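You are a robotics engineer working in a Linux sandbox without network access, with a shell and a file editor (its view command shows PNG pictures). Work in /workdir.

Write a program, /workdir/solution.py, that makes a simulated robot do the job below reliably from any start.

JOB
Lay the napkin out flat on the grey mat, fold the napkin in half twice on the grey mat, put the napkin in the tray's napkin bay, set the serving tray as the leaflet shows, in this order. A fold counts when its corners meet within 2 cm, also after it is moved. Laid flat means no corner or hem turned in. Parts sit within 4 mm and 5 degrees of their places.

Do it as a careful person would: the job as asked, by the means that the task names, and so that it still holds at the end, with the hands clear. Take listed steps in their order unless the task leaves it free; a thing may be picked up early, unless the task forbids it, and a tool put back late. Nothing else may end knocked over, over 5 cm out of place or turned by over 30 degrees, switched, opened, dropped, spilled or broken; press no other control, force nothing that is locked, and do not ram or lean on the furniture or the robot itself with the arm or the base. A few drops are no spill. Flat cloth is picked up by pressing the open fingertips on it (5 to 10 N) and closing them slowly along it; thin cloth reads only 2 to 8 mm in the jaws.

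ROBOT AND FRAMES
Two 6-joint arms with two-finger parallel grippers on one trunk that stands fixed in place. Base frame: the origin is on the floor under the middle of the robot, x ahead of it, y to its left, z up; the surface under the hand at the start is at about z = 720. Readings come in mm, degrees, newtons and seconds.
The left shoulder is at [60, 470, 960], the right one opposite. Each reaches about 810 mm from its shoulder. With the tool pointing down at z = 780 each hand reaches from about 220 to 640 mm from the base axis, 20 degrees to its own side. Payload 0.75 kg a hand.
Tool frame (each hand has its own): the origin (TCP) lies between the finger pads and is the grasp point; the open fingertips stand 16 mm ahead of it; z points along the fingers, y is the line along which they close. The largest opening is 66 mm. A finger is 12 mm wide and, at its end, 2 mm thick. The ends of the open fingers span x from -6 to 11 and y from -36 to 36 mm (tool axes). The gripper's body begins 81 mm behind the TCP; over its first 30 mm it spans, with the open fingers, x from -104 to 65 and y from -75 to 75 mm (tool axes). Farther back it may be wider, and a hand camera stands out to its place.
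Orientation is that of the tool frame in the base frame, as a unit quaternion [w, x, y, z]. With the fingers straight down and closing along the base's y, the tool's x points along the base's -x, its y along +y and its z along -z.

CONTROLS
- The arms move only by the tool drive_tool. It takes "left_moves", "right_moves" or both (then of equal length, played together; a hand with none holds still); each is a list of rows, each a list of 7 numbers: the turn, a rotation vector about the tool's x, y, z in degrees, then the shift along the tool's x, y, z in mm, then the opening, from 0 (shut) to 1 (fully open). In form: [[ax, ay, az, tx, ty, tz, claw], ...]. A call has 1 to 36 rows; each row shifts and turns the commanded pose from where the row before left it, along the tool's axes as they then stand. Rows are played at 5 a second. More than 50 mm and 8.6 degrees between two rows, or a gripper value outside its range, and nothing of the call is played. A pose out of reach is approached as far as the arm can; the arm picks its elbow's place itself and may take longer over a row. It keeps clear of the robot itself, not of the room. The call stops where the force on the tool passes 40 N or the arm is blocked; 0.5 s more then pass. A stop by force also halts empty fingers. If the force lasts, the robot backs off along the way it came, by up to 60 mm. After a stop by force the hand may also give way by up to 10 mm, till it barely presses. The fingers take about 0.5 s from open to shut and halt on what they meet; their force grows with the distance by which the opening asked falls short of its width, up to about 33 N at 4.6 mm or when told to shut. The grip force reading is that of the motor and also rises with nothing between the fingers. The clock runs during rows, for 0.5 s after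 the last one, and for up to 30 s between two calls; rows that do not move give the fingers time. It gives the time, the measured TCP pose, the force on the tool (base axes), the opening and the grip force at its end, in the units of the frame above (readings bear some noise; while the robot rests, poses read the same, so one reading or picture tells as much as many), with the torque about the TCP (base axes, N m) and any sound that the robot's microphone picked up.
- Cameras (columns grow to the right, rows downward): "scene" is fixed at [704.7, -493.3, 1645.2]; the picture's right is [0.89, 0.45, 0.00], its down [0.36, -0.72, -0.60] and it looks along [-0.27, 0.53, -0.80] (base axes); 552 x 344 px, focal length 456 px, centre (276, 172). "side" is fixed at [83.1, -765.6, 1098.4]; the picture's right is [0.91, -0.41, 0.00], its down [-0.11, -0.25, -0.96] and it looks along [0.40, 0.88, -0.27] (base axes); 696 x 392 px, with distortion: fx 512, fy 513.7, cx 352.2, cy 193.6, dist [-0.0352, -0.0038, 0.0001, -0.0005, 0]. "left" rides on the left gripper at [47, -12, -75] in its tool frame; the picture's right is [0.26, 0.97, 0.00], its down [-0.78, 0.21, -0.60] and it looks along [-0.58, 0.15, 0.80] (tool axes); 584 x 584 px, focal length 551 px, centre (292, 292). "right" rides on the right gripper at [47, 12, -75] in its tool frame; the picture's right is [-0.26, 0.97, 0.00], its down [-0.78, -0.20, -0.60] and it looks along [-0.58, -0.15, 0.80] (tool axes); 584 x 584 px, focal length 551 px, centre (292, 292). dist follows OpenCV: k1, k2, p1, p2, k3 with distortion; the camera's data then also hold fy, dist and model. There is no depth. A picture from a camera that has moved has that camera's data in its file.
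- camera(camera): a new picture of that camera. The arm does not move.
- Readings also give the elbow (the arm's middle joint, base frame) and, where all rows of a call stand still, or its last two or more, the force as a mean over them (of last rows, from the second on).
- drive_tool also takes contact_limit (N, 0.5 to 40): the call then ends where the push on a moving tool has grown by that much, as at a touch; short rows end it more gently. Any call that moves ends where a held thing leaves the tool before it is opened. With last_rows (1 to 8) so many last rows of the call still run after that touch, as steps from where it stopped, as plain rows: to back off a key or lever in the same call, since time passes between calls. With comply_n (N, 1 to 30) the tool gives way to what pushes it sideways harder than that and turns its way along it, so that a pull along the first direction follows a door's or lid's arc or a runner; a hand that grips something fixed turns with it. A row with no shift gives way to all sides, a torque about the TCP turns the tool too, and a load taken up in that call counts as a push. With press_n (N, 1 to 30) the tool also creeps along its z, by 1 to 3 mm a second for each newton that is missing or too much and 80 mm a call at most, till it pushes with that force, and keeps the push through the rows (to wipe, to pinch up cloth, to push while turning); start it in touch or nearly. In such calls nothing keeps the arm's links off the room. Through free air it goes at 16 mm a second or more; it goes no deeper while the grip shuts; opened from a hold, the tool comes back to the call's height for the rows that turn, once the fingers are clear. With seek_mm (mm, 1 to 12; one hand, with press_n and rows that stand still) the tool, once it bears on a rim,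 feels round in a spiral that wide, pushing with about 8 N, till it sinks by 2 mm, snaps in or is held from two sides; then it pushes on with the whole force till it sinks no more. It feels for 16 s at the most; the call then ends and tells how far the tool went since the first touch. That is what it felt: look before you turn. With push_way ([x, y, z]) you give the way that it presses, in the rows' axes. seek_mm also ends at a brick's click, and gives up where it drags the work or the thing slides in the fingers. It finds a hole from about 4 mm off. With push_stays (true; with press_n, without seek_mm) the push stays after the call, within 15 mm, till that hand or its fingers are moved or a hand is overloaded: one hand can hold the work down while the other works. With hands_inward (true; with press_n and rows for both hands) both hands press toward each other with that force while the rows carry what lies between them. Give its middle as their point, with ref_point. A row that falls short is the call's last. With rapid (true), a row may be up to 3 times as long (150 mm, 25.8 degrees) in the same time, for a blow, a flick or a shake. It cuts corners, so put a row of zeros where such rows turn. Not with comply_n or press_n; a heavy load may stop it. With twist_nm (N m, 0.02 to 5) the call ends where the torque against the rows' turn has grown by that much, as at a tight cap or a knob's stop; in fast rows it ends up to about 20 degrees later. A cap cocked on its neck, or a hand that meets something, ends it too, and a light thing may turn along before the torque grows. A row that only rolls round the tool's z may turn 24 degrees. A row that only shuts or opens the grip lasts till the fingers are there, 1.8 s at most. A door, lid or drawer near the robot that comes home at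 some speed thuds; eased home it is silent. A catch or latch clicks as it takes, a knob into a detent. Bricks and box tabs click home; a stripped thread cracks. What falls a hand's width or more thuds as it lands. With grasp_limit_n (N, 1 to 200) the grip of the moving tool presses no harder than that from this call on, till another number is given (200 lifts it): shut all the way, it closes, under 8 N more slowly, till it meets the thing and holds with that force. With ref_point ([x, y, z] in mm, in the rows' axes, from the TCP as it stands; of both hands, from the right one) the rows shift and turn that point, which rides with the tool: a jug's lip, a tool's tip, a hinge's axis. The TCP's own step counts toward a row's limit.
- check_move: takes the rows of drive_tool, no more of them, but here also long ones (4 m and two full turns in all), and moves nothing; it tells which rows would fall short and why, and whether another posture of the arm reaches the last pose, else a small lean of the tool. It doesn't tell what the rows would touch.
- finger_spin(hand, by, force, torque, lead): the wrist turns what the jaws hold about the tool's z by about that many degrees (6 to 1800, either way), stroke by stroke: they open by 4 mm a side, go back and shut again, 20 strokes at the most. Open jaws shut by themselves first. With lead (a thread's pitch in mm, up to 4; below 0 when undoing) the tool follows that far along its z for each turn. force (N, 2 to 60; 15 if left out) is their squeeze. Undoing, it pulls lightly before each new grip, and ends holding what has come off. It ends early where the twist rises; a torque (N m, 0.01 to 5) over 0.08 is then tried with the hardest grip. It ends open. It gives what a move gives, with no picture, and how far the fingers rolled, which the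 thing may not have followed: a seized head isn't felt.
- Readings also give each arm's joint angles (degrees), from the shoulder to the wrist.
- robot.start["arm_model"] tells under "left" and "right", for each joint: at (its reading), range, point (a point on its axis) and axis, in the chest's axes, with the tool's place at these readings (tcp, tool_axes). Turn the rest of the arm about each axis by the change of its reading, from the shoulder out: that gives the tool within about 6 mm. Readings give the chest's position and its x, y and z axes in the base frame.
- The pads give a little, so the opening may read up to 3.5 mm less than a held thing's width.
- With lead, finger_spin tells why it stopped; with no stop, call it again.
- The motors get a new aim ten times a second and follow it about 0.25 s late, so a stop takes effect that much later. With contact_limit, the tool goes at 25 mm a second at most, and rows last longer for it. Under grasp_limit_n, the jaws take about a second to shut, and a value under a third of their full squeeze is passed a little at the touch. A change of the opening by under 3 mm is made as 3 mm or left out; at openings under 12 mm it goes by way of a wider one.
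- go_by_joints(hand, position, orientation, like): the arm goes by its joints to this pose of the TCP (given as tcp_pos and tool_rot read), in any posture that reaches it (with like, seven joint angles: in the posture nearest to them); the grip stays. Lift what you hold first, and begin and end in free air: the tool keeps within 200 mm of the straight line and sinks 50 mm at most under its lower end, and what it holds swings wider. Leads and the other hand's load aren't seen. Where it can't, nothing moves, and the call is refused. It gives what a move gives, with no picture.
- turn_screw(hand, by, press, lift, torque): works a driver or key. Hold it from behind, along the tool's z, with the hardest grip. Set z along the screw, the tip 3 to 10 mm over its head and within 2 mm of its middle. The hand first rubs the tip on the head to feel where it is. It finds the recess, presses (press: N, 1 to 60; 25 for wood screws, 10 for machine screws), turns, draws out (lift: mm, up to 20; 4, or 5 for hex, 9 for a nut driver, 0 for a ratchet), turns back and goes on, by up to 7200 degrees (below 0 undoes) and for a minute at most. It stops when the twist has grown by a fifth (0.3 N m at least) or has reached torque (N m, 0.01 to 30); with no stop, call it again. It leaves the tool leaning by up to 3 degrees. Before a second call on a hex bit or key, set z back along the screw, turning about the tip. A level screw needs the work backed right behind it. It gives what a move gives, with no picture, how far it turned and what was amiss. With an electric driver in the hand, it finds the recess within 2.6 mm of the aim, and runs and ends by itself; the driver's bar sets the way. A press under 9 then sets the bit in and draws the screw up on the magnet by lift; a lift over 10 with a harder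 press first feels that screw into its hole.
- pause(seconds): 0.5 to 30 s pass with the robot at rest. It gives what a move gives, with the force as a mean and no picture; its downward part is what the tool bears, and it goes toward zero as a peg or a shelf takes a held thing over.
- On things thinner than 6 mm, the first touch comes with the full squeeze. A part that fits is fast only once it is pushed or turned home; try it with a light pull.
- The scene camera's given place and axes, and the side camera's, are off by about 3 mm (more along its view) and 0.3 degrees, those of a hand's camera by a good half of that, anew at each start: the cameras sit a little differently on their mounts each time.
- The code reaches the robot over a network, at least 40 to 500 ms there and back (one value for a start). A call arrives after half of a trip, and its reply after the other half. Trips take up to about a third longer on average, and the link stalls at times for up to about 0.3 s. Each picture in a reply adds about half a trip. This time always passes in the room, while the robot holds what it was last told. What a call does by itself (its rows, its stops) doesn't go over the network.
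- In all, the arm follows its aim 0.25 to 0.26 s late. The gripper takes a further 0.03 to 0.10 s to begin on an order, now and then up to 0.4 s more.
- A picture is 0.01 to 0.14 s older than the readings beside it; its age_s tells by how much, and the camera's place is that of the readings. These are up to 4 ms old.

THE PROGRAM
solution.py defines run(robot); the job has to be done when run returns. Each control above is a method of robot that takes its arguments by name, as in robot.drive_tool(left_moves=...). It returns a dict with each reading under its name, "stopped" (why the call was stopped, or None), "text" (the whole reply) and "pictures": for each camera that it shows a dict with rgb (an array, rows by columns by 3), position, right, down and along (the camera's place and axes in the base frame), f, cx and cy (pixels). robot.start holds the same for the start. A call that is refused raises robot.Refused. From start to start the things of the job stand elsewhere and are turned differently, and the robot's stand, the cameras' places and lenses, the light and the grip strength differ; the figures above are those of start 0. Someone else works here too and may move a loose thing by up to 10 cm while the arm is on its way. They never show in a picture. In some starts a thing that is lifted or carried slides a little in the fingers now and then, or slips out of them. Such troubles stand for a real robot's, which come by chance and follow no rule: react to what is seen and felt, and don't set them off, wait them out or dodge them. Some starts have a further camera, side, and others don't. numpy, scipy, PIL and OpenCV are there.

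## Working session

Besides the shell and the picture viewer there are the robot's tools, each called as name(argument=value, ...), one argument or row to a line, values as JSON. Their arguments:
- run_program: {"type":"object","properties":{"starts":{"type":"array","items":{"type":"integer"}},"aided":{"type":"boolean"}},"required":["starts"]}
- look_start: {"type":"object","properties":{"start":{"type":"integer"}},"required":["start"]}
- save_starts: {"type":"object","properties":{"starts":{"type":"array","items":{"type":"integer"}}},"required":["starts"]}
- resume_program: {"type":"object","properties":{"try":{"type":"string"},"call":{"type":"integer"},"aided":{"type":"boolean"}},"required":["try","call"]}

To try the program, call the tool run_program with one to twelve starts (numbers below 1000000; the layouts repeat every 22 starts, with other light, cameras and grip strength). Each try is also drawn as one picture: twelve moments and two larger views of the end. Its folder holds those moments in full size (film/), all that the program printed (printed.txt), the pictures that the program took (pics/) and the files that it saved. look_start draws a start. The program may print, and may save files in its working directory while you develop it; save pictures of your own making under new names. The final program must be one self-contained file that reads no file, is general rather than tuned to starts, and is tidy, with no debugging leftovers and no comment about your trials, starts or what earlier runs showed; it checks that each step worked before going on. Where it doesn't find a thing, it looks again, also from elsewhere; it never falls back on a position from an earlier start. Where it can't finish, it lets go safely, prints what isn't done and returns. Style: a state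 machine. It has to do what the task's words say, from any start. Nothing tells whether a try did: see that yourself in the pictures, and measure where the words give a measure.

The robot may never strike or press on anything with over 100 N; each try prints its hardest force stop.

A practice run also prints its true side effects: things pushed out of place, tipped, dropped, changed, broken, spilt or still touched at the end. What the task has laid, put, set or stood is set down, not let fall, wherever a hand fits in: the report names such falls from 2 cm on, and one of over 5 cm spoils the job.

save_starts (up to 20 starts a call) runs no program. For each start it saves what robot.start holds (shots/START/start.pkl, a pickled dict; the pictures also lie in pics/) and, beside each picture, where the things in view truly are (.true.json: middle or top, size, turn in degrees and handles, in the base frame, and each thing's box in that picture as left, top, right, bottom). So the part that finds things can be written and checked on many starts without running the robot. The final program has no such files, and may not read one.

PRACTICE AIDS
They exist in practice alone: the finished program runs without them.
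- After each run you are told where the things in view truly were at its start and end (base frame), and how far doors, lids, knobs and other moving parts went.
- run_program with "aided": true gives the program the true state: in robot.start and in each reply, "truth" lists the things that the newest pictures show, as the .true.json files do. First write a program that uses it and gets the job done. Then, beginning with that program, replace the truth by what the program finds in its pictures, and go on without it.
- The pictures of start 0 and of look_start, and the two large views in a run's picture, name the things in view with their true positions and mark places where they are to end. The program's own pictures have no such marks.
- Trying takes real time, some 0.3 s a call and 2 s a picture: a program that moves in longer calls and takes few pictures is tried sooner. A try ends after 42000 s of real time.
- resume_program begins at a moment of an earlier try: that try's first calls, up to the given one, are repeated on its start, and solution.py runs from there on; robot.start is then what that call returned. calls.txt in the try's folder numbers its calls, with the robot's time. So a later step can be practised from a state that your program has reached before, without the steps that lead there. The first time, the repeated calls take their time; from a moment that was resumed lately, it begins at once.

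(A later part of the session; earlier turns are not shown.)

run_program(
  starts=[0,3,5,10,17,18,9,1,12,15,7,8],
  aided=true,
)

```text
start 0: the program ran to its end; ended at 385 s after 203 calls; force stops 0; side effects: table napkin is still touched; picture: runs/108_start0/film.png
truly, at the start (base frame, mm): napkin middle [333.0, 119.0, 747.0], its own corners [[267.0, 235.0, 727.0], [263.0, 62.0, 727.0], [325.0, 111.0, 797.0], [442.0, 194.0, 727.0]], 21% lying open; grey mat top [468.0, 520.0, 720.0], turned -90.0 degrees; serving tray middle [363.0, 120.0, 730.0], turned -102.0 degrees; oil cruet middle [547.0, -129.0, 767.0], turned -163.0 degrees; yellow stopper middle [545.0, -200.0, 733.0], turned -137.0 degrees; salt pot middle [290.0, -90.0, 743.0], turned 93.0 degrees; blue lid middle [442.0, -228.0, 732.0], turned -61.0 degrees; oregano pot middle [417.0, -126.0, 743.0], turned -5.0 degrees; green lid middle [299.0, -188.0, 732.0], turned -81.0 degrees; pepper pot middle [219.0, -120.0, 743.0], turned 157.0 degrees; black lid middle [228.0, -198.0, 732.0], turned -110.0 degrees; caper jar middle [393.0, -375.0, 753.0], turned -90.0 degrees; olive oil tin middle [262.0, -375.0, 740.0], turned 0.0 degrees; sea salt box middle [483.0, -370.0, 740.0], turned -86.0 degrees; tray leaflet middle [732.0, -8.0, 853.0], turned -90.0 degrees
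truly, at the end (base frame, mm): napkin middle [363.0, 22.0, 1252.0], its own corners [[300.0, 79.0, 1207.0], [390.0, -40.0, 1023.0], [354.0, 46.0, 1109.0], [342.0, 17.0, 1406.0]], 12% lying open; grey mat top [468.0, 520.0, 720.0], turned -90.0 degrees; tray's napkin bay top [324.0, 128.0, 726.0], turned -102.0 degrees; serving tray middle [363.0, 120.0, 730.0], turned -102.0 degrees; oil cruet middle [547.0, -129.0, 767.0], turned -163.0 degrees; yellow stopper middle [545.0, -200.0, 733.0], turned -137.0 degrees; salt pot middle [290.0, -90.0, 743.0], turned 93.0 degrees; blue lid middle [442.0, -228.0, 732.0], turned -61.0 degrees; oregano pot middle [417.0, -126.0, 743.0], turned -5.0 degrees; green lid middle [299.0, -188.0, 732.0], turned -81.0 degrees; pepper pot middle [219.0, -120.0, 743.0], turned 157.0 degrees; black lid middle [228.0, -198.0, 732.0], turned -110.0 degrees; caper jar middle [393.0, -375.0, 753.0], turned -90.0 degrees; olive oil tin middle [262.0, -375.0, 740.0], turned 0.0 degrees; sea salt box middle [483.0, -370.0, 740.0], turned -86.0 degrees; shipping label middle [543.0, -495.0, 795.0], turned -90.0 degrees
truly, parts that move: brown carton left bottom flap turns from 90 (shut) to 0 (open) degrees: 0 at the start, 0 to 0 on the way, 0 at the end; brown carton left wall turns from 90 (shut) to 0 (open) degrees: 2 at the start, 2 to 2 on the way, 2 at the end; brown carton left top flap turns from 90 (shut) to 0 (open) degrees: 0 at the start, 0 to 0 on the way, 0 at the end
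take_neighbour: no neighbouring corner lies bare
{arm: self.route(arm, *way) for arm, way in stops.items()}, **options)
  File "solution.py", line 440, in follow
    return self.drive(aims, **options)
           ~~~~~~~~~~^^^^^^^^^^^^^^^^^
  File "solution.py", line 401, in drive
    reply = self.take(self.robot.drive_tool(**moves, **options))
                      ~~~~~~~~~~~~~~~~~~~~~^^^^^^^^^^^^^^^^^^^^
  File "solution.py", line 1309, in call
    if time.time() - _D.t0 > O('real', 2400): raise SystemError('out of real time')
                                              ^^^^^^^^^^^^^^^^^^^^^^^^^^^^^^^^^^^^^
SystemError: out of real time

start 3: the program ran to its end; ended at 228 s after 118 calls; force stops 0; side effects: none; picture: runs/108_start3/film.png
truly, at the start (base frame, mm): napkin middle [459.0, -83.0, 747.0], its own corners [[380.0, 24.0, 727.0], [396.0, -148.0, 727.0], [452.0, -93.0, 797.0], [559.0, 3.0, 727.0]], 21% lying open; grey mat top [568.0, 320.0, 720.0], turned -90.0 degrees; tray's napkin bay top [449.0, -75.0, 726.0], turned -96.0 degrees; serving tray middle [489.0, -79.0, 730.0], turned -96.0 degrees; oil cruet middle [654.0, -321.0, 767.0], turned 137.0 degrees; yellow stopper middle [579.0, -370.0, 733.0], turned 22.0 degrees; salt pot middle [600.0, -454.0, 743.0], turned -26.0 degrees; blue lid middle [311.0, -444.0, 732.0], turned -86.0 degrees; oregano pot middle [478.0, -413.0, 743.0], turned -38.0 degrees; green lid middle [394.0, -305.0, 732.0], turned 136.0 degrees; pepper pot middle [315.0, -332.0, 743.0], turned -85.0 degrees; black lid middle [547.0, -304.0, 732.0], turned 19.0 degrees; olive oil tin middle [362.0, -575.0, 740.0], turned 0.0 degrees; caper jar middle [493.0, -575.0, 753.0], turned -90.0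 degrees; sea salt box middle [583.0, -570.0, 740.0], turned -86.0 degrees
truly, at the end (base frame, mm): napkin middle [444.0, 354.0, 727.0], its own corners [[671.0, 474.0, 721.0], [411.0, 501.0, 721.0], [258.0, 180.0, 721.0], [410.0, 400.0, 735.0]], 46% lying open; grey mat top [568.0, 320.0, 720.0], turned -90.0 degrees; tray's napkin bay top [449.0, -75.0, 726.0], turned -96.0 degrees; serving tray middle [489.0, -79.0, 730.0], turned -96.0 degrees; oil cruet middle [654.0, -321.0, 767.0], turned 137.0 degrees; yellow stopper middle [579.0, -370.0, 733.0], turned 22.0 degrees; salt pot middle [600.0, -454.0, 743.0], turned -26.0 degrees; blue lid middle [311.0, -444.0, 732.0], turned -86.0 degrees; oregano pot middle [478.0, -413.0, 743.0], turned -38.0 degrees; green lid middle [394.0, -305.0, 732.0], turned 136.0 degrees; pepper pot middle [315.0, -332.0, 743.0], turned -85.0 degrees; black lid middle [547.0, -304.0, 732.0], turned 19.0 degrees; olive oil tin middle [362.0, -575.0, 740.0], turned 0.0 degrees
truly, parts that move: brown carton left wall turns from 90 (shut) to 0 (open) degrees: 2 at the start, 2 to 2 on the way, 2 at the end
take_hem: the napkin's tip is not seen clearly
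spread: the napkin does not lie open

start 5: the program ran to its end; ended at 354 s after 205 calls; force stops 0; side effects: table napkin is still touched; picture: runs/108_start5/film.png
truly, at the start (base frame, mm): napkin middle [413.0, 162.0, 747.0], its own corners [[318.0, 256.0, 727.0], [360.0, 88.0, 727.0], [408.0, 152.0, 797.0], [498.0, 263.0, 727.0]], 21% lying open; grey mat top [568.0, 520.0, 720.0], turned -90.0 degrees; tray's napkin bay top [402.0, 168.0, 726.0], turned -87.0 degrees; serving tray middle [442.0, 171.0, 730.0], turned -87.0 degrees; oil cruet middle [634.0, -120.0, 767.0], turned 153.0 degrees; yellow stopper middle [432.0, -130.0, 733.0], turned -69.0 degrees; salt pot middle [583.0, -38.0, 743.0], turned 175.0 degrees; blue lid middle [636.0, -201.0, 732.0], turned 127.0 degrees; oregano pot middle [492.0, -119.0, 743.0], turned -176.0 degrees; green lid middle [548.0, -208.0, 732.0], turned 102.0 degrees; pepper pot middle [337.0, -48.0, 743.0], turned -107.0 degrees; black lid middle [348.0, -145.0, 732.0], turned -71.0 degrees; olive oil tin middle [362.0, -375.0, 740.0], turned 0.0 degrees; caper jar middle [493.0, -375.0, 753.0], turned -90.0 degrees
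truly, at the end (base frame, mm): napkin middle [363.0, 33.0, 1252.0], its own corners [[357.0, 3.0, 1200.0], [277.0, 47.0, 1020.0], [432.0, -28.0, 1132.0], [342.0, -8.0, 1417.0]], 14% lying open; grey mat top [568.0, 520.0, 720.0], turned -90.0 degrees; tray's napkin bay top [402.0, 168.0, 726.0], turned -87.0 degrees; serving tray middle [442.0, 171.0, 730.0], turned -87.0 degrees; oil cruet middle [634.0, -120.0, 767.0], turned 153.0 degrees; yellow stopper middle [432.0, -130.0, 733.0], turned -69.0 degrees; salt pot middle [583.0, -38.0, 743.0], turned 175.0 degrees; blue lid middle [636.0, -201.0, 732.0], turned 127.0 degrees; oregano pot middle [492.0, -119.0, 743.0], turned -176.0 degrees; green lid middle [548.0, -208.0, 732.0], turned 102.0 degrees; pepper pot middle [337.0, -48.0, 743.0], turned -107.0 degrees; black lid middle [348.0, -145.0, 732.0], turned -71.0 degrees
truly, parts that move: brown carton left bottom flap turns from 90 (shut) to 0 (open) degrees: 0 at the start, 0 to 0 on the way, 0 at the end; brown carton left wall turns from 90 (shut) to 0 (open) degrees: 2 at the start, 2 to 2 on the way, 2 at the end; brown carton left top flap turns from 90 (shut) to 0 (open) degrees: 0 at the start, 0 to 0 on the way, 0 at the end; brown carton front bottom flap turns from 90 (shut) to 0 (open) degrees: 0 at the start, 0 to 0 on the way, 0 at the end
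spread: the napkin does not lie open
{arm: self.route(arm, *way) for arm, way in stops.items()}, **options)
  File "solution.py", line 440, in follow
    return self.drive(aims, **options)
           ~~~~~~~~~~^^^^^^^^^^^^^^^^^
  File "solution.py", line 401, in drive
    reply = self.take(self.robot.drive_tool(**moves, **options))
                      ~~~~~~~~~~~~~~~~~~~~~^^^^^^^^^^^^^^^^^^^^
  File "solution.py", line 1309, in call
    if time.time() - _D.t0 > O('real', 2400): raise SystemError('out of real time')
                                              ^^^^^^^^^^^^^^^^^^^^^^^^^^^^^^^^^^^^^
SystemError: out of real time

start 10: the program ran to its end; ended at 257 s after 147 calls; force stops 0; side effects: none; picture: runs/108_start10/film.png
truly, at the start (base frame, mm): napkin middle [393.0, 200.0, 747.0], its own corners [[318.0, 310.0, 727.0], [327.0, 138.0, 727.0], [386.0, 191.0, 797.0], [496.0, 282.0, 727.0]], 21% lying open; grey mat top [518.0, 570.0, 720.0], turned -90.0 degrees; tray's napkin bay top [384.0, 209.0, 726.0], turned -98.0 degrees; serving tray middle [423.0, 203.0, 730.0], turned -98.0 degrees; oil cruet middle [350.0, -143.0, 767.0], turned 151.0 degrees; yellow stopper middle [411.0, -47.0, 733.0], turned -2.0 degrees; salt pot middle [269.0, -73.0, 743.0], turned 100.0 degrees; blue lid middle [573.0, -166.0, 732.0], turned -26.0 degrees; oregano pot middle [427.0, -177.0, 743.0], turned 14.0 degrees; green lid middle [478.0, -9.0, 732.0], turned 55.0 degrees; pepper pot middle [255.0, -151.0, 743.0], turned -120.0 degrees; black lid middle [566.0, -64.0, 732.0], turned -8.0 degrees; brown carton back wall middle [368.0, -665.0, 731.0], turned to 178.0 degrees (shut 90.0, open 0.0); brown carton back top flap middle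 [454.0, -665.0, 731.0], turned to 0.0 degrees (shut 90.0, open 0.0); brown carton right wall middle [368.0, -700.0, 724.0], turned to 2.0 degrees (shut 90.0, open 0.0); brown carton back bottom flap middle [281.0, -665.0, 731.0], turned to 0.0 degrees (shut 90.0, open 0.0)
truly, at the end (base frame, mm): napkin middle [512.0, 553.0, 721.0], its own corners [[689.0, 357.0, 721.0], [316.0, 376.0, 721.0], [368.0, 737.0, 721.0], [704.0, 732.0, 721.0]], 97% lying open; grey mat top [518.0, 570.0, 720.0], turned -90.0 degrees; tray's napkin bay top [384.0, 209.0, 726.0], turned -98.0 degrees; serving tray middle [423.0, 203.0, 730.0], turned -98.0 degrees; oil cruet middle [350.0, -143.0, 767.0], turned 151.0 degrees; yellow stopper middle [411.0, -47.0, 733.0], turned -2.0 degrees; salt pot middle [269.0, -73.0, 743.0], turned 100.0 degrees; blue lid middle [573.0, -166.0, 732.0], turned -26.0 degrees; oregano pot middle [427.0, -177.0, 743.0], turned 14.0 degrees; green lid middle [478.0, -9.0, 732.0], turned 55.0 degrees; pepper pot middle [255.0, -151.0, 743.0], turned -120.0 degrees; black lid middle [566.0, -64.0, 732.0], turned -8.0 degrees; olive oil tin middle [312.0, -325.0, 740.0], turned 0.0 degrees; caper jar middle [443.0, -325.0, 753.0], turned -90.0 degrees; brown carton left bottom flap middle [285.0, -490.0, 728.0], turned to 0.0 degrees (shut 90.0, open 0.0); brown carton left wall middle [368.0, -490.0, 728.0], turned to 2.0 degrees (shut 90.0, open 0.0)
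truly, parts that move: brown carton back wall turns from 90 (shut) to 0 (open) degrees: 178 at the start, 178 to 178 on the way, 178 at the end; brown carton back top flap turns from 90 (shut) to 0 (open) degrees: 0 at the start, 0 to 0 on the way, 0 at the end; brown carton right wall turns from 90 (shut) to 0 (open) degrees: 2 at the start, 2 to 2 on the way, 2 at the end; brown carton back bottom flap turns from 90 (shut) to 0 (open) degrees: 0 at the start, 0 to 0 on the way, 0 at the end; brown carton left bottom flap turns from 90 (shut) to 0 (open) degrees: 0 at the start, 0 to 0 on the way, 0 at the end; brown carton left wall turns from 90 (shut) to 0 (open) degrees: 2 at the start, 2 to 2 on the way, 2 at the end; brown carton front bottom flap turns from 90 (shut) to 0 (open) degrees: 0 at the start, 0 to 0 on the way, 0 at the end; brown carton left top flap turns from 90 (shut) to 0 (open) degrees: 0 at the start, 0 to 0 on the way, 0 at the end

start 17: the program ran to its end; ended at 403 s after 209 calls; force stops 0; side effects: table napkin is still touched; picture: runs/108_start17/film.png
truly, at the start (base frame, mm): napkin middle [353.0, 30.0, 747.0], its own corners [[290.0, 147.0, 727.0], [281.0, -25.0, 727.0], [345.0, 21.0, 797.0], [464.0, 101.0, 727.0]], 21% lying open; grey mat top [468.0, 420.0, 720.0], turned -90.0 degrees; tray's napkin bay top [344.0, 39.0, 726.0], turned -104.0 degrees; serving tray middle [383.0, 30.0, 730.0], turned -104.0 degrees; oil cruet middle [512.0, -187.0, 767.0], turned -7.0 degrees; yellow stopper middle [425.0, -185.0, 733.0], turned -169.0 degrees; salt pot middle [311.0, -214.0, 743.0], turned 176.0 degrees; blue lid middle [394.0, -286.0, 732.0], turned 86.0 degrees; oregano pot middle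 [536.0, -288.0, 743.0], turned -164.0 degrees; green lid middle [312.0, -302.0, 732.0], turned -73.0 degrees; pepper pot middle [222.0, -200.0, 743.0], turned -65.0 degrees; black lid middle [244.0, -303.0, 732.0], turned 99.0 degrees; caper jar middle [393.0, -475.0, 753.0], turned -90.0 degrees; olive oil tin middle [262.0, -475.0, 740.0], turned 0.0 degrees; sea salt box middle [483.0, -470.0, 740.0], turned -86.0 degrees; tray leaflet middle [730.0, -124.0, 853.0], turned -90.0 degrees
truly, at the end (base frame, mm): napkin middle [350.0, 68.0, 1170.0], its own corners [[325.0, 127.0, 928.0], [328.0, 32.0, 1088.0], [331.0, 27.0, 1400.0], [266.0, 70.0, 1089.0]], 10% lying open; grey mat top [468.0, 420.0, 720.0], turned -90.0 degrees; tray's napkin bay top [344.0, 39.0, 726.0], turned -104.0 degrees; serving tray middle [383.0, 30.0, 730.0], turned -104.0 degrees; oil cruet middle [512.0, -187.0, 767.0], turned -7.0 degrees; yellow stopper middle [425.0, -185.0, 733.0], turned -169.0 degrees; salt pot middle [311.0, -214.0, 743.0], turned 176.0 degrees; blue lid middle [394.0, -286.0, 732.0], turned 86.0 degrees; oregano pot middle [536.0, -288.0, 743.0], turned -164.0 degrees; green lid middle [312.0, -302.0, 732.0], turned -73.0 degrees; pepper pot middle [222.0, -200.0, 743.0], turned -65.0 degrees; black lid middle [244.0, -303.0, 732.0], turned 99.0 degrees
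truly, parts that move: brown carton left wall turns from 90 (shut) to 0 (open) degrees: 2 at the start, 2 to 2 on the way, 2 at the end; brown carton left bottom flap turns from 90 (shut) to 0 (open) degrees: 0 at the start, 0 to 0 on the way, 0 at the end
spread: the napkin does not lie open
{arm: self.route(arm, *way) for arm, way in stops.items()}, **options)
  File "solution.py", line 440, in follow
    return self.drive(aims, **options)
           ~~~~~~~~~~^^^^^^^^^^^^^^^^^
  File "solution.py", line 401, in drive
    reply = self.take(self.robot.drive_tool(**moves, **options))
                      ~~~~~~~~~~~~~~~~~~~~~^^^^^^^^^^^^^^^^^^^^
  File "solution.py", line 1309, in call
    if time.time() - _D.t0 > O('real', 2400): raise SystemError('out of real time')
                                              ^^^^^^^^^^^^^^^^^^^^^^^^^^^^^^^^^^^^^
SystemError: out of real time

start 18: the program ran to its end; ended at 400 s after 202 calls; force stops 0; side effects: table napkin is still touched; picture: runs/108_start18/film.png
truly, at the start (base frame, mm): napkin middle [352.0, 164.0, 747.0], its own corners [[247.0, 246.0, 727.0], [307.0, 84.0, 727.0], [348.0, 153.0, 797.0], [425.0, 273.0, 727.0]], 21% lying open; grey mat top [468.0, 520.0, 720.0], turned -90.0 degrees; serving tray middle [379.0, 175.0, 730.0], turned -81.0 degrees; oil cruet middle [503.0, -117.0, 767.0], turned -167.0 degrees; yellow stopper middle [572.0, -83.0, 733.0], turned -58.0 degrees; salt pot middle [423.0, -112.0, 743.0], turned 78.0 degrees; blue lid middle [464.0, -202.0, 732.0], turned -100.0 degrees; oregano pot middle [335.0, -61.0, 743.0], turned 7.0 degrees; green lid middle [235.0, -243.0, 732.0], turned 81.0 degrees; pepper pot middle [320.0, -173.0, 743.0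], turned -131.0 degrees; black lid middle [209.0, -98.0, 732.0], turned -131.0 degrees; caper jar middle [393.0, -375.0, 753.0], turned -90.0 degrees; olive oil tin middle [262.0, -375.0, 740.0], turned 0.0 degrees; tray leaflet middle [704.0, -18.0, 853.0], turned -89.0 degrees; sea salt box middle [483.0, -370.0, 740.0], turned -86.0 degrees
truly, at the end (base frame, mm): napkin middle [337.0, 101.0, 1281.0], its own corners [[303.0, 80.0, 1195.0], [259.0, 71.0, 1161.0], [319.0, 130.0, 1169.0], [369.0, 183.0, 1186.0]], 13% lying open; grey mat top [468.0, 520.0, 720.0], turned -90.0 degrees; tray's napkin bay top [340.0, 169.0, 726.0], turned -81.0 degrees; serving tray middle [379.0, 175.0, 730.0], turned -81.0 degrees; oil cruet middle [503.0, -117.0, 767.0], turned -167.0 degrees; yellow stopper middle [572.0, -83.0, 733.0], turned -58.0 degrees; salt pot middle [423.0, -112.0, 743.0], turned 78.0 degrees; blue lid middle [464.0, -202.0, 732.0], turned -100.0 degrees; oregano pot middle [335.0, -61.0, 743.0], turned 7.0 degrees; green lid middle [235.0, -243.0, 732.0], turned 81.0 degrees; pepper pot middle [320.0, -173.0, 743.0], turned -131.0 degrees; black lid middle [209.0, -98.0, 732.0], turned -131.0 degrees
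truly, parts that move: brown carton left bottom flap turns from 90 (shut) to 0 (open) degrees: 0 at the start, 0 to 0 on the way, 0 at the end; brown carton left wall turns from 90 (shut) to 0 (open) degrees: 2 at the start, 2 to 2 on the way, 2 at the end; brown carton left top flap turns from 90 (shut) to 0 (open) degrees: 0 at the start, 0 to 0 on the way, 0 at the end
spread: the napkin does not lie flat
pass_tip: the fingers missed the hanging napkin

start 9: the program ran to its end; ended at 109 s after 57 calls; force stops 0; side effects: table napkin is still touched; picture: runs/108_start9/film.png
truly, at the start (base frame, mm): napkin middle [452.0, 27.0, 747.0], its own corners [[361.0, 125.0, 727.0], [395.0, -45.0, 727.0], [446.0, 17.0, 797.0], [541.0, 124.0, 727.0]], 21% lying open; grey mat top [568.0, 420.0, 720.0], turned -90.0 degrees; serving tray middle [480.0, 34.0, 730.0], turned -90.0 degrees; oil cruet middle [582.0, -164.0, 767.0], turned -160.0 degrees; yellow stopper middle [621.0, -247.0, 733.0], turned -64.0 degrees; salt pot middle [481.0, -214.0, 743.0], turned -95.0 degrees; blue lid middle [553.0, -298.0, 732.0], turned -81.0 degrees; oregano pot middle [391.0, -186.0, 743.0], turned -90.0 degrees; green lid middle [440.0, -292.0, 732.0], turned 14.0 degrees; pepper pot middle [313.0, -213.0, 743.0], turned -96.0 degrees; black lid middle [339.0, -299.0, 732.0], turned -102.0 degrees; olive oil tin middle [362.0, -475.0, 740.0], turned 0.0 degrees
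truly, at the end (base frame, mm): napkin middle [346.0, 13.0, 1387.0], its own corners [[277.0, 26.0, 1262.0], [293.0, -21.0, 1242.0], [314.0, 57.0, 1458.0], [367.0, 39.0, 1283.0]], 10% lying open; grey mat top [568.0, 420.0, 720.0], turned -90.0 degrees; tray's napkin bay top [440.0, 34.0, 726.0], turned -90.0 degrees; serving tray middle [480.0, 34.0, 730.0], turned -90.0 degrees; oil cruet middle [582.0, -164.0, 767.0], turned -160.0 degrees; yellow stopper middle [621.0, -247.0, 733.0], turned -64.0 degrees; salt pot middle [481.0, -214.0, 743.0], turned -95.0 degrees; blue lid middle [553.0, -298.0, 732.0], turned -81.0 degrees; oregano pot middle [391.0, -186.0, 743.0], turned -90.0 degrees; green lid middle [440.0, -292.0, 732.0], turned 14.0 degrees; pepper pot middle [313.0, -213.0, 743.0], turned -96.0 degrees; black lid middle [339.0, -299.0, 732.0], turned -102.0 degrees; tray leaflet middle [798.0, -36.0, 853.0], turned -98.0 degrees; caper jar middle [493.0, -475.0, 753.0], turned -90.0 degrees; olive oil tin middle [362.0, -475.0, 740.0], turned 0.0 degrees; sea salt box middle [583.0, -470.0, 740.0], turned -86.0 degrees
truly, parts that move: brown carton left bottom flap turns from 90 (shut) to 0 (open) degrees: 0 at the start, 0 to 0 on the way, 0 at the end; brown carton left wall turns from 90 (shut) to 0 (open) degrees: 2 at the start, 2 to 2 on the way, 2 at the end; brown carton left top flap turns from 90 (shut) to 0 (open) degrees: 0 at the start, 0 to 0 on the way, 0 at the end
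pass_tip: the fingers missed the hanging napkin
take_hem: the napkin is not seen hanging from the hand

start 1: the program ran to its end; ended at 310 s after 154 calls; force stops 0; side effects: none; picture: runs/108_start1/film.png
truly, at the start (base frame, mm): napkin middle [408.0, -7.0, 747.0], its own corners [[329.0, 100.0, 727.0], [344.0, -72.0, 727.0], [401.0, -16.0, 797.0], [508.0, 79.0, 727.0]], 21% lying open; grey mat top [518.0, 370.0, 720.0], turned -90.0 degrees; serving tray middle [437.0, -3.0, 730.0], turned -96.0 degrees; oil cruet middle [522.0, -203.0, 767.0], turned -63.0 degrees; yellow stopper middle [449.0, -365.0, 733.0], turned 148.0 degrees; salt pot middle [429.0, -223.0, 743.0], turned -86.0 degrees; blue lid middle [502.0, -304.0, 732.0], turned -116.0 degrees; oregano pot middle [615.0, -254.0, 743.0], turned 167.0 degrees; green lid middle [365.0, -326.0, 732.0], turned -75.0 degrees; pepper pot middle [268.0, -273.0, 743.0], turned -67.0 degrees; black lid middle [283.0, -357.0, 732.0], turned -69.0 degrees; caper jar middle [443.0, -525.0, 753.0], turned -90.0 degrees
truly, at the end (base frame, mm): napkin middle [541.0, 350.0, 721.0], its own corners [[398.0, 570.0, 721.0], [319.0, 215.0, 721.0], [681.0, 134.0, 730.0], [762.0, 495.0, 721.0]], 99% lying open; grey mat top [518.0, 370.0, 720.0], turned -90.0 degrees; tray's napkin bay top [398.0, 1.0, 726.0], turned -96.0 degrees; serving tray middle [437.0, -3.0, 730.0], turned -96.0 degrees; oil cruet middle [522.0, -203.0, 767.0], turned -63.0 degrees; yellow stopper middle [449.0, -365.0, 733.0], turned 148.0 degrees; salt pot middle [429.0, -223.0, 743.0], turned -86.0 degrees; blue lid middle [502.0, -304.0, 732.0], turned -116.0 degrees; oregano pot middle [615.0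, -254.0, 743.0], turned 167.0 degrees; green lid middle [365.0, -326.0, 732.0], turned -75.0 degrees; pepper pot middle [268.0, -273.0, 743.0], turned -67.0 degrees; black lid middle [283.0, -357.0, 732.0], turned -69.0 degrees; olive oil tin middle [312.0, -525.0, 740.0], turned 0.0 degrees; caper jar middle [443.0, -525.0, 753.0], turned -90.0 degrees
truly, parts that move: brown carton left bottom flap turns from 90 (shut) to 0 (open) degrees: 0 at the start, 0 to 0 on the way, 0 at the end; brown carton left wall turns from 90 (shut) to 0 (open) degrees: 2 at the start, 2 to 2 on the way, 2 at the end

start 12: the program ran to its end; ended at 402 s after 245 calls; force stops 0; side effects: table napkin is still touched; picture: runs/108_start12/film.png
truly, at the start (base frame, mm): napkin middle [470.0, -55.0, 747.0], its own corners [[391.0, 53.0, 727.0], [407.0, -119.0, 727.0], [463.0, -64.0, 797.0], [570.0, 32.0, 727.0]], 21% lying open; grey mat top [568.0, 320.0, 720.0], turned -90.0 degrees; serving tray middle [500.0, -50.0, 730.0], turned -96.0 degrees; oil cruet middle [653.0, -349.0, 767.0], turned -63.0 degrees; yellow stopper middle [638.0, -282.0, 733.0], turned 119.0 degrees; salt pot middle [502.0, -270.0, 743.0], turned -93.0 degrees; blue lid middle [487.0, -378.0, 732.0], turned 43.0 degrees; oregano pot middle [422.0, -300.0, 743.0], turned -60.0 degrees; green lid middle [396.0, -407.0, 732.0], turned -133.0 degrees; pepper pot middle [310.0, -296.0, 743.0], turned 149.0 degrees; black lid middle [301.0, -384.0, 732.0], turned -100.0 degrees; caper jar middle [493.0, -575.0, 753.0], turned -90.0 degrees; olive oil tin middle [362.0, -575.0, 740.0], turned 0.0 degrees; sea salt box middle [583.0, -570.0, 740.0], turned -86.0 degrees
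truly, at the end (base frame, mm): napkin middle [376.0, 283.0, 1019.0], its own corners [[402.0, 381.0, 904.0], [291.0, 111.0, 1032.0], [389.0, 311.0, 840.0], [394.0, 470.0, 1147.0]], 20% lying open; grey mat top [568.0, 320.0, 720.0], turned -90.0 degrees; tray's napkin bay top [460.0, -46.0, 726.0], turned -96.0 degrees; serving tray middle [500.0, -50.0, 730.0], turned -96.0 degrees; oil cruet middle [653.0, -349.0, 767.0], turned -63.0 degrees; yellow stopper middle [638.0, -282.0, 733.0], turned 119.0 degrees; salt pot middle [502.0, -270.0, 743.0], turned -93.0 degrees; blue lid middle [487.0, -378.0, 732.0], turned 43.0 degrees; oregano pot middle [422.0, -300.0, 743.0], turned -60.0 degrees; green lid middle [396.0, -407.0, 732.0], turned -133.0 degrees; pepper pot middle [310.0, -296.0, 743.0], turned 149.0 degrees; black lid middle [301.0, -384.0, 732.0], turned -100.0 degrees
truly, parts that move: brown carton left bottom flap turns from 90 (shut) to 0 (open) degrees: 0 at the start, 0 to 0 on the way, 0 at the end
take_hem: the fingers missed the hanging napkin
{arm: self.route(arm, *way) for arm, way in stops.items()}, **options)
  File "solution.py", line 440, in follow
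    return self.drive(aims, **options)
           ~~~~~~~~~~^^^^^^^^^^^^^^^^^
  File "solution.py", line 401, in drive
    reply = self.take(self.robot.drive_tool(**moves, **options))
                      ~~~~~~~~~~~~~~~~~~~~~^^^^^^^^^^^^^^^^^^^^
  File "solution.py", line 1309, in call
    if time.time() - _D.t0 > O('real', 2400): raise SystemError('out of real time')
                                              ^^^^^^^^^^^^^^^^^^^^^^^^^^^^^^^^^^^^^
SystemError: out of real time

start 15: the program ran to its end; ended at 416 s after 238 calls; force stops 0; side effects: none; picture: runs/108_start15/film.png
truly, at the start (base frame, mm): napkin middle [463.0, 75.0, 747.0], its own corners [[397.0, 191.0, 727.0], [392.0, 18.0, 727.0], [455.0, 67.0, 797.0], [572.0, 149.0, 727.0]], 21% lying open; grey mat top [568.0, 420.0, 720.0], turned -90.0 degrees; serving tray middle [493.0, 75.0, 730.0], turned -103.0 degrees; oil cruet middle [620.0, -204.0, 767.0], turned -150.0 degrees; yellow stopper middle [626.0, -287.0, 733.0], turned -177.0 degrees; salt pot middle [481.0, -202.0, 743.0], turned -73.0 degrees; blue lid middle [538.0, -285.0, 732.0], turned -99.0 degrees; oregano pot middle [548.0, -218.0, 743.0], turned -94.0 degrees; green lid middle [388.0, -306.0, 732.0], turned -72.0 degrees; pepper pot middle [312.0, -167.0, 743.0], turned 160.0 degrees; black lid middle [389.0, -220.0, 732.0], turned -132.0 degrees; olive oil tin middle [362.0, -475.0, 740.0], turned 0.0 degrees; caper jar middle [493.0, -475.0, 753.0], turned -90.0 degrees; sea salt box middle [583.0, -470.0, 740.0], turned -86.0 degrees
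truly, at the end (base frame, mm): napkin middle [537.0, 425.0, 721.0], its own corners [[432.0, 627.0, 721.0], [317.0, 278.0, 721.0], [676.0, 210.0, 721.0], [754.0, 573.0, 721.0]], 97% lying open; grey mat top [568.0, 420.0, 720.0], turned -90.0 degrees; tray's napkin bay top [454.0, 84.0, 726.0], turned -103.0 degrees; serving tray middle [493.0, 75.0, 730.0], turned -103.0 degrees; oil cruet middle [620.0, -204.0, 767.0], turned -150.0 degrees; yellow stopper middle [626.0, -287.0, 733.0], turned -177.0 degrees; salt pot middle [481.0, -202.0, 743.0], turned -73.0 degrees; blue lid middle [538.0, -285.0, 732.0], turned -99.0 degrees; oregano pot middle [548.0, -218.0, 743.0], turned -94.0 degrees; green lid middle [388.0, -306.0, 732.0], turned -72.0 degrees; pepper pot middle [312.0, -167.0, 743.0], turned 160.0 degrees; black lid middle [389.0, -220.0, 732.0], turned -132.0 degrees; olive oil tin middle [362.0, -475.0, 740.0], turned 0.0 degrees; caper jar middle [493.0, -475.0, 753.0], turned -90.0 degrees
truly, parts that move: brown carton left top flap turns from 90 (shut) to 0 (open) degrees: 0 at the start, 0 to 0 on the way, 0 at the end; brown carton front top flap turns from 90 (shut) to 0 (open) degrees: 0 at the start, 0 to 0 on the way, 0 at the end; brown carton left wall turns from 90 (shut) to 0 (open) degrees: 2 at the start, 2 to 2 on the way, 2 at the end
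spread: the napkin does not lie flat

start 7: the program ran to its end; ended at 98 s after 57 calls; force stops 0; side effects: table napkin is still touched; picture: runs/108_start7/film.png
truly, at the start (base frame, mm): napkin middle [382.0, -4.0, 747.0], its own corners [[304.0, 105.0, 727.0], [318.0, -67.0, 727.0], [375.0, -13.0, 797.0], [483.0, 82.0, 727.0]], 21% lying open; grey mat top [518.0, 370.0, 720.0], turned -90.0 degrees; serving tray middle [412.0, 0.0, 730.0], turned -97.0 degrees; oil cruet middle [510.0, -237.0, 767.0], turned 150.0 degrees; yellow stopper middle [414.0, -237.0, 733.0], turned -15.0 degrees; salt pot middle [576.0, -349.0, 743.0], turned -47.0 degrees; blue lid middle [480.0, -361.0, 732.0], turned 2.0 degrees; oregano pot middle [345.0, -241.0, 743.0], turned -97.0 degrees; green lid middle [401.0, -319.0, 732.0], turned 65.0 degrees; pepper pot middle [251.0, -245.0, 743.0], turned 34.0 degrees; black lid middle [302.0, -325.0, 732.0], turned 48.0 degrees
truly, at the end (base frame, mm): napkin middle [351.0, 17.0, 1388.0], its own corners [[292.0, 70.0, 1257.0], [289.0, -14.0, 1241.0], [319.0, 66.0, 1455.0], [380.0, 35.0, 1286.0]], 10% lying open; grey mat top [518.0, 370.0, 720.0], turned -90.0 degrees; tray's napkin bay top [372.0, 5.0, 726.0], turned -97.0 degrees; serving tray middle [412.0, 0.0, 730.0], turned -97.0 degrees; oil cruet middle [510.0, -237.0, 767.0], turned 150.0 degrees; yellow stopper middle [414.0, -237.0, 733.0], turned -15.0 degrees; salt pot middle [576.0, -349.0, 743.0], turned -47.0 degrees; blue lid middle [480.0, -361.0, 732.0], turned 2.0 degrees; oregano pot middle [345.0, -241.0, 743.0], turned -97.0 degrees; green lid middle [401.0, -319.0, 732.0], turned 65.0 degrees; pepper pot middle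 [251.0, -245.0, 743.0], turned 34.0 degrees; black lid middle [302.0, -325.0, 732.0], turned 48.0 degrees; tray leaflet middle [780.0, -165.0, 853.0], turned -91.0 degrees
pass_tip: the fingers missed the hanging napkin
take_hem: the napkin is not seen hanging from the hand

start 8: the program ran to its end; ended at 98 s after 57 calls; force stops 0; side effects: table napkin is still touched; picture: runs/108_start8/film.png
truly, at the start (base frame, mm): napkin middle [412.0, 164.0, 747.0], its own corners [[314.0, 253.0, 727.0], [363.0, 88.0, 727.0], [407.0, 153.0, 797.0], [493.0, 268.0, 727.0]], 21% lying open; grey mat top [518.0, 570.0, 720.0], turned -90.0 degrees; tray's napkin bay top [401.0, 170.0, 726.0], turned -85.0 degrees; serving tray middle [441.0, 173.0, 730.0], turned -85.0 degrees; oil cruet middle [500.0, -188.0, 767.0], turned -46.0 degrees; yellow stopper middle [632.0, -152.0, 733.0], turned -135.0 degrees; salt pot middle [408.0, -65.0, 743.0], turned 65.0 degrees; blue lid middle [351.0, -159.0, 732.0], turned -94.0 degrees; oregano pot middle [621.0, -63.0, 743.0], turned 3.0 degrees; green lid middle [309.0, -61.0, 732.0], turned -52.0 degrees; pepper pot middle [534.0, -86.0, 743.0], turned 80.0 degrees; black lid middle [277.0, -147.0, 732.0], turned -53.0 degrees; caper jar middle [443.0, -325.0, 753.0], turned -90.0 degrees; olive oil tin middle [312.0, -325.0, 740.0], turned 0.0 degrees; sea salt box middle [533.0, -320.0, 740.0], turned -86.0 degrees
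truly, at the end (base frame, mm): napkin middle [357.0, 14.0, 1364.0], its own corners [[302.0, 97.0, 1247.0], [322.0, -52.0, 1234.0], [331.0, 59.0, 1443.0], [380.0, 0.0, 1247.0]], 9% lying open; grey mat top [518.0, 570.0, 720.0], turned -90.0 degrees; tray's napkin bay top [401.0, 170.0, 726.0], turned -85.0 degrees; serving tray middle [441.0, 173.0, 730.0], turned -85.0 degrees; oil cruet middle [500.0, -188.0, 767.0], turned -46.0 degrees; yellow stopper middle [632.0, -152.0, 733.0], turned -135.0 degrees; salt pot middle [408.0, -65.0, 743.0], turned 65.0 degrees; blue lid middle [351.0, -159.0, 732.0], turned -94.0 degrees; oregano pot middle [621.0, -63.0, 743.0], turned 3.0 degrees; green lid middle [309.0, -61.0, 732.0], turned -52.0 degrees; pepper pot middle [534.0, -86.0, 743.0], turned 80.0 degrees; black lid middle [277.0, -147.0, 732.0], turned -53.0 degrees; caper jar middle [443.0, -325.0, 753.0], turned -90.0 degrees; sea salt box middle [533.0, -320.0, 740.0], turned -86.0 degrees; olive oil tin middle [312.0, -325.0, 740.0], turned 0.0 degrees; tray leaflet middle [776.0, 40.0, 853.0], turned -90.0 degrees
truly, parts that move: brown carton left bottom flap turns from 90 (shut) to 0 (open) degrees: 0 at the start, 0 to 0 on the way, 0 at the end; brown carton left wall turns from 90 (shut) to 0 (open) degrees: 2 at the start, 2 to 2 on the way, 2 at the end
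pass_tip: the fingers missed the hanging napkin
take_hem: the napkin is not seen hanging from the hand
```

```bash
cd /workdir; for s in 0 3 5 10 17 18 9 1 12 15 7 8; do echo "--- $s"; grep -h -E "closed|!!|curtain|laid|hung|corner |sides|SHORT|STOP|across" runs/108_start$s/log.txt | sed -e 's/  */ /g; s/\[ /[/g; s/, /,/g; s/ F \[.*//; s/NAP.*open/open/; s/closed \(.\).*lean/cl \1 lean/; s/ top.*//; s/^\[\([0-9]*\)\]/\1/; s/corner \[.*\] cut/cut/; s/half.*across/across/; s/ side [-0-9.]*//' | cut -c1-80 | tr '\n' '|'; echo; done
```

```text
--- 0
38 across 4|44 cl r lean 150.7 yaw -20.1 w 1.5|60 cl l lean 63.7 yaw -96.3 w 1.5|84 across 3|90 cl r lean 154.8 yaw 60.1 w 1.5|106 cl l lean 96.6 yaw -63.6 w 1.5|124 cl r lean 77.4 yaw 108.7 w 1.5|128 hung open 0.14|133 cut 3 apart 245 held -62 -64|133 !! take_neighbour no neighbouring corner lies bare|149 cl l lean 89.3 yaw -23.5 w 1.5|173 across 6|179 cl r lean 153.0 yaw 91.9 w 1.5|195 cl l lean 92.8 yaw -29.9 w 1.5|
--- 3
40 across 5|47 cl r lean 153.2 yaw 124.6 w 1.5|57 !! take_hem the napkin's tip is not seen clearly|73 cl l lean 59.8 yaw -7.3 w 1.8|90 cl r lean 79.5 yaw 10.8 w 1.5|94 hung open 0.19|99 cut 4 apart 311 held -87 -81|109 curtain open 0.2|111 laid open 0.44|118 !! spread the napkin does not lie open|
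--- 5
40 across 3|46 cl r lean 155.3 yaw -21.6 w 1.4|62 cl l lean 99.5 yaw -60.7 w 1.7|78 cl r lean 115.3 yaw 50.7 w 1.4|81 hung open 0.22|86 cut 4 apart 313 held -84 -76|92 STOP drive_tool stopped in row 10 (left hand): the held thing left the tool; |97 curtain open 0.16|99 laid open 0.44|106 !! spread the napkin does not lie open|134 across 5|139 cl r lean 155.3 yaw 63.8 w 1.4|155 cl l lean 87.3 yaw -22.6 w 1.7|156 SHORT left hand row 18 (row 18: the arm can't take that pose from this postu|180 across 2|186 cl r lean 154.0 yaw 12.4 w 1.7|187 SHORT right hand row 15 (row 15: the arm can't take that pose from this post|203 cl l lean 37.3 yaw 6.2 w 1.7|
--- 10
40 across 5|48 cl r lean 152.2 yaw 131.0 w 1.7|64 cl l lean 94.6 yaw -66.0 w 1.7|81 cl r lean 110.2 yaw 69.4 w 1.4|84 hung open 0.22|89 cut 4 apart 348 held -75 -63|99 curtain open 0.15|101 laid open 0.89|134 sides [375.3 373.1 374.9 341.9] cuts [3. 10. 4. 4.]|147 sides [374.2 374.3 373.9 354.2] cuts [5. 10. 4. 13.]|
--- 17
40 across 4|46 cl r lean 154.8 yaw -17.5 w 1.4|62 cl l lean 89.5 yaw -29.8 w 1.7|78 cl r lean 98.8 yaw 84.1 w 1.7|81 hung open 0.2|86 cut 4 apart 305 held -80 -75|96 curtain open 0.16|98 laid open 0.43|105 !! spread the napkin does not lie open|143 across 6|150 cl r lean 148.1 yaw 3.8 w 1.7|167 cl l lean 95.4 yaw -42.4 w 1.6|191 across 2|197 cl r lean 154.7 yaw 61.2 w 1.7|
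--- 18
40 across 6|46 cl r lean 155.1 yaw 36.0 w 1.5|62 cl l lean 82.8 yaw -81.3 w 1.5|78 cl r lean -3.1 yaw 149.2 w 1.5|82 hung open 0.18|87 cut 4 apart 276 held -66 -58|97 curtain open 0.1|99 laid open 0.72|119 sides [317.8 363.3 374.8 361.3] cuts [8. 13. 4. 13.]|132 sides [313.7 378.6 369.2 375.6] cuts [9. 6. 3. 7.]|145 sides [317.9 370.3 378.6 375.7] cuts [9. 13. 5. 7.]|158 sides [314.6 377.1 371.2 378.2] cuts [10. 6. 5. 7.]|165 !! spread the napkin does not lie flat|195 across 5|201 cl r lean 155.1 yaw -16.4 w 0.0|202 !! pass_tip the fingers missed the hanging napkin|
--- 9
40 across 2|46 cl r lean 154.9 yaw 151.4 w 0.0|47 !! pass_tip the fingers missed the hanging napkin|57 !! take_hem the napkin is not seen hanging from the hand|
--- 1
40 across 5|48 cl r lean 153.9 yaw 37.7 w 1.4|64 cl l lean 66.7 yaw -103.7 w 1.7|80 cl r lean 85.7 yaw 93.5 w 1.7|84 hung open 0.18|89 cut 12 apart 291 held -71 -60|99 curtain open 0.1|101 laid open 0.86|121 sides [375.3 375.8 378.9 337. ] cuts [8. 6. 5. 8.]|132 sides [372. 380.5 379.3 348.4] cuts [8. 5. 5. 12.]|143 sides [376.3 377.8 379.2 348.5] cuts [8. 6. 6. 13.]|154 sides [370.8 380.4 378.3 375.6] cuts [8. 6. 5. 13.]|
--- 12
40 across 4|47 cl r lean 153.2 yaw 103.1 w 1.7|63 cl l lean 91.1 yaw -74.7 w 1.7|87 across 1|95 cl r lean 153.2 yaw 72.7 w 1.5|111 cl l lean 88.5 yaw -77.5 w 1.7|112 SHORT left hand row 27 (row 27: the arm can't take that pose from this postu|136 across 4|144 cl r lean 154.9 yaw 69.3 w 1.7|161 cl l lean 61.9 yaw -99.2 w 1.7|185 across 6|193 cl r lean 155.6 yaw 30.3 w 1.5|210 cl l lean 76.9 yaw -15.2 w 1.7|226 cl r lean 5.4 yaw -23.9 w 0.0|227 !! take_hem the fingers missed the hanging napkin|244 cl r lean 65.1 yaw 111.7 w 1.5|
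--- 15
40 across 3|46 cl r lean 154.5 yaw 68.6 w 1.4|62 cl l lean 78.1 yaw -89.8 w 1.6|78 cl r lean 105.9 yaw 42.7 w 1.6|81 hung open 0.15|86 cut 3 apart 271 held -65 -61|96 curtain open 0.12|98 laid open 0.76|116 sides [273.4 369.4 374.6 373.1] cuts [19. 13. 6. 10.]|116 !! spread the napkin does not lie flat|146 across 4|154 cl r lean 153.9 yaw -16.9 w 1.6|170 cl l lean 92.7 yaw -68.1 w 1.6|187 cl r lean 92.0 yaw 23.1 w 1.6|190 hung open 0.24|195 cut 12 apart 332 held -71 -58|205 curtain open 0.14|207 laid open 0.92|238 sides [373.8 375.2 380.8 364.6] cuts [5. 9. 10. 15.]|
--- 7
40 across 5|46 cl r lean 155.0 yaw -21.4 w 0.0|47 !! pass_tip the fingers missed the hanging napkin|57 !! take_hem the napkin is not seen hanging from the hand|
--- 8
40 across 1|46 cl r lean 149.3 yaw -17.7 w 0.0|47 !! pass_tip the fingers missed the hanging napkin|57 !! take_hem the napkin is not seen hanging from the hand|
```

```bash
cd /workdir && python3 tools/tag.py "['108:9','108:7','108:8','108:5']" "[('round!',0),('round!',1),('round!',2),('near!',0),('at!',0)]" 300 "(0,1,0,1)" 5; for s in 0 5 17 12 18; do echo "--- $s"; grep -h -E "grip .* tip|hang NAP|closed" runs/108_start$s/log.txt | sed -e 's/  */ /g; s/\[ /[/g; s/, /,/g; s/ F \[.*//; s/ open.*//; s/ lean.*//' | head -12; done
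```

```text
--- 0
[38] hang NAP [[274,179,1201],[323,36,1180],[312,149,1393],[358,147,1223]]
[38] grip [316.8 133.4 1398.5] tip [290.8 27.4 1175.5] True
[44] closed right [300.1 35.6 1185. ]
[54] hang NAP [[368,26,1072],[357,46,1424],[343,-14,1071],[419,88,910]]
[54] grip [337.7 38.8 1409.5] tip [399.7 88.8 930.5] True
[60] closed left [403.9 119.6 976.3]
[70] hang NAP [[355,59,1203],[405,-24,1038],[375,-10,1121],[363,66,1402]]
[70] grip [338.1 43. 1450.7] tip [404.1 -35. 1043.7] True
[77] hang NAP [[323,164,1151],[388,66,978],[356,82,1060],[340,156,1343]]
[77] grip [320.9 127.8 1395.8] tip [382.9 61.8 980.8] True
[84] hang NAP [[333,150,1263],[388,71,1098],[359,82,1180],[341,158,1460]]
[84] grip [317.8 133.6 1509.6] tip [383.8 67.6 1102.6] False
--- 5
[40] hang NAP [[278,194,1196],[350,53,1172],[313,149,1399],[355,128,1209]]
[40] grip [318.2 132.6 1398.5] tip [328.2 42.6 1167.5] True
[46] closed right [324.7 51.2 1176.5]
[56] hang NAP [[409,79,1072],[362,42,1425],[311,103,1082],[299,9,919]]
[56] grip [337.3 36.9 1411.9] tip [295.3 -5.1 920.9] True
[62] closed left [281.3 39.1 962.7]
[72] hang NAP [[349,88,1115],[412,-17,1015],[360,73,1190],[372,38,1407]]
[72] grip [337.6 41.3 1449. ] tip [403.6 -20.7 1018. ] True
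[78] closed right [381.4 -37.2 1049. ]
[134] hang NAP [[340,155,1268],[340,76,1148],[364,129,1239],[399,57,1207]]
[134] grip [316.9 129.5 1394.7] tip [334.9 75.5 1151.7] True
[139] closed right [336. 73.4 1161. ]
--- 17
[40] hang NAP [[291,141,1204],[265,68,1186],[301,150,1407],[351,139,1223]]
[40] grip [319.2 132.9 1398.4] tip [285.2 42.9 1179.4] True
[46] closed right [290.3 51.5 1188.4]
[56] hang NAP [[340,58,1059],[332,50,1385],[330,127,1050],[368,44,898]]
[56] grip [334.3 40.9 1409.6] tip [376.3 30.9 898.6] True
[62] closed left [330. 61.8 942.2]
[72] hang NAP [[361,21,1106],[434,41,1000],[299,31,1187],[348,8,1399]]
[72] grip [339.7 44.1 1449.3] tip [429.7 38.1 1002.3] False
[78] closed right [420.2 18.3 1031.9]
[136] hang NAP [[332,172,1279],[281,112,1098],[376,140,1027],[357,66,1160]]
[136] grip [319.1 135.9 1398.2] tip [377.1 145.9 1027.2] True
[143] hang NAP [[343,169,1343],[281,111,1164],[379,133,1094],[360,65,1228]]
--- 12
[40] hang NAP [[278,230,1241],[280,132,1143],[323,123,1386],[340,174,1236]]
[40] grip [324.3 127.7 1392. ] tip [282.3 133.7 1149. ] True
[47] closed right [283.1 130.5 1157.9]
[57] hang NAP [[345,38,1065],[329,35,1405],[266,23,1104],[345,91,942]]
[57] grip [335.2 44.1 1407. ] tip [349.2 86.1 944. ] True
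[63] closed left [353.1 121.7 986.9]
[73] hang NAP [[372,38,1181],[300,21,1025],[320,14,1113],[356,42,1408]]
[73] grip [340.4 44.7 1452.5] tip [306.4 14.7 1029.5] True
[80] hang NAP [[357,128,1127],[278,112,969],[291,98,1056],[330,133,1350]]
[80] grip [321.5 129.9 1398.7] tip [283.5 115.9 971.7] True
[87] hang NAP [[355,133,1247],[286,108,1092],[307,106,1180],[339,135,1476]]
[87] grip [320.8 135.9 1519.3] tip [290.8 109.9 1096.3] True
--- 18
[40] hang NAP [[268,177,1212],[302,47,1170],[302,148,1401],[349,124,1218]]
[40] grip [316.8 130.7 1398.8] tip [298.8 52.7 1171.8] True
[46] closed right [308.3 60.8 1181.6]
[56] hang NAP [[283,21,1071],[330,20,1412],[252,24,1103],[390,75,920]]
[56] grip [338.1 39.4 1410.6] tip [396.1 73.4 923.6] True
[62] closed left [388.4 115.9 967.6]
[72] hang NAP [[366,66,1184],[296,-39,992],[354,-30,1099],[364,35,1404]]
[72] grip [338.9 40.4 1448.3] tip [300.9 -37.6 993.3] True
[78] closed right [323.3 -45.7 1021.3]
[195] hang NAP [[303,80,1195],[259,70,1160],[319,130,1168],[369,183,1186]]
[195] grip [317.6 130. 1398.5] tip [287.6 60. 1151.5] True
[201] closed right [287. 69.6 1161.9]
```

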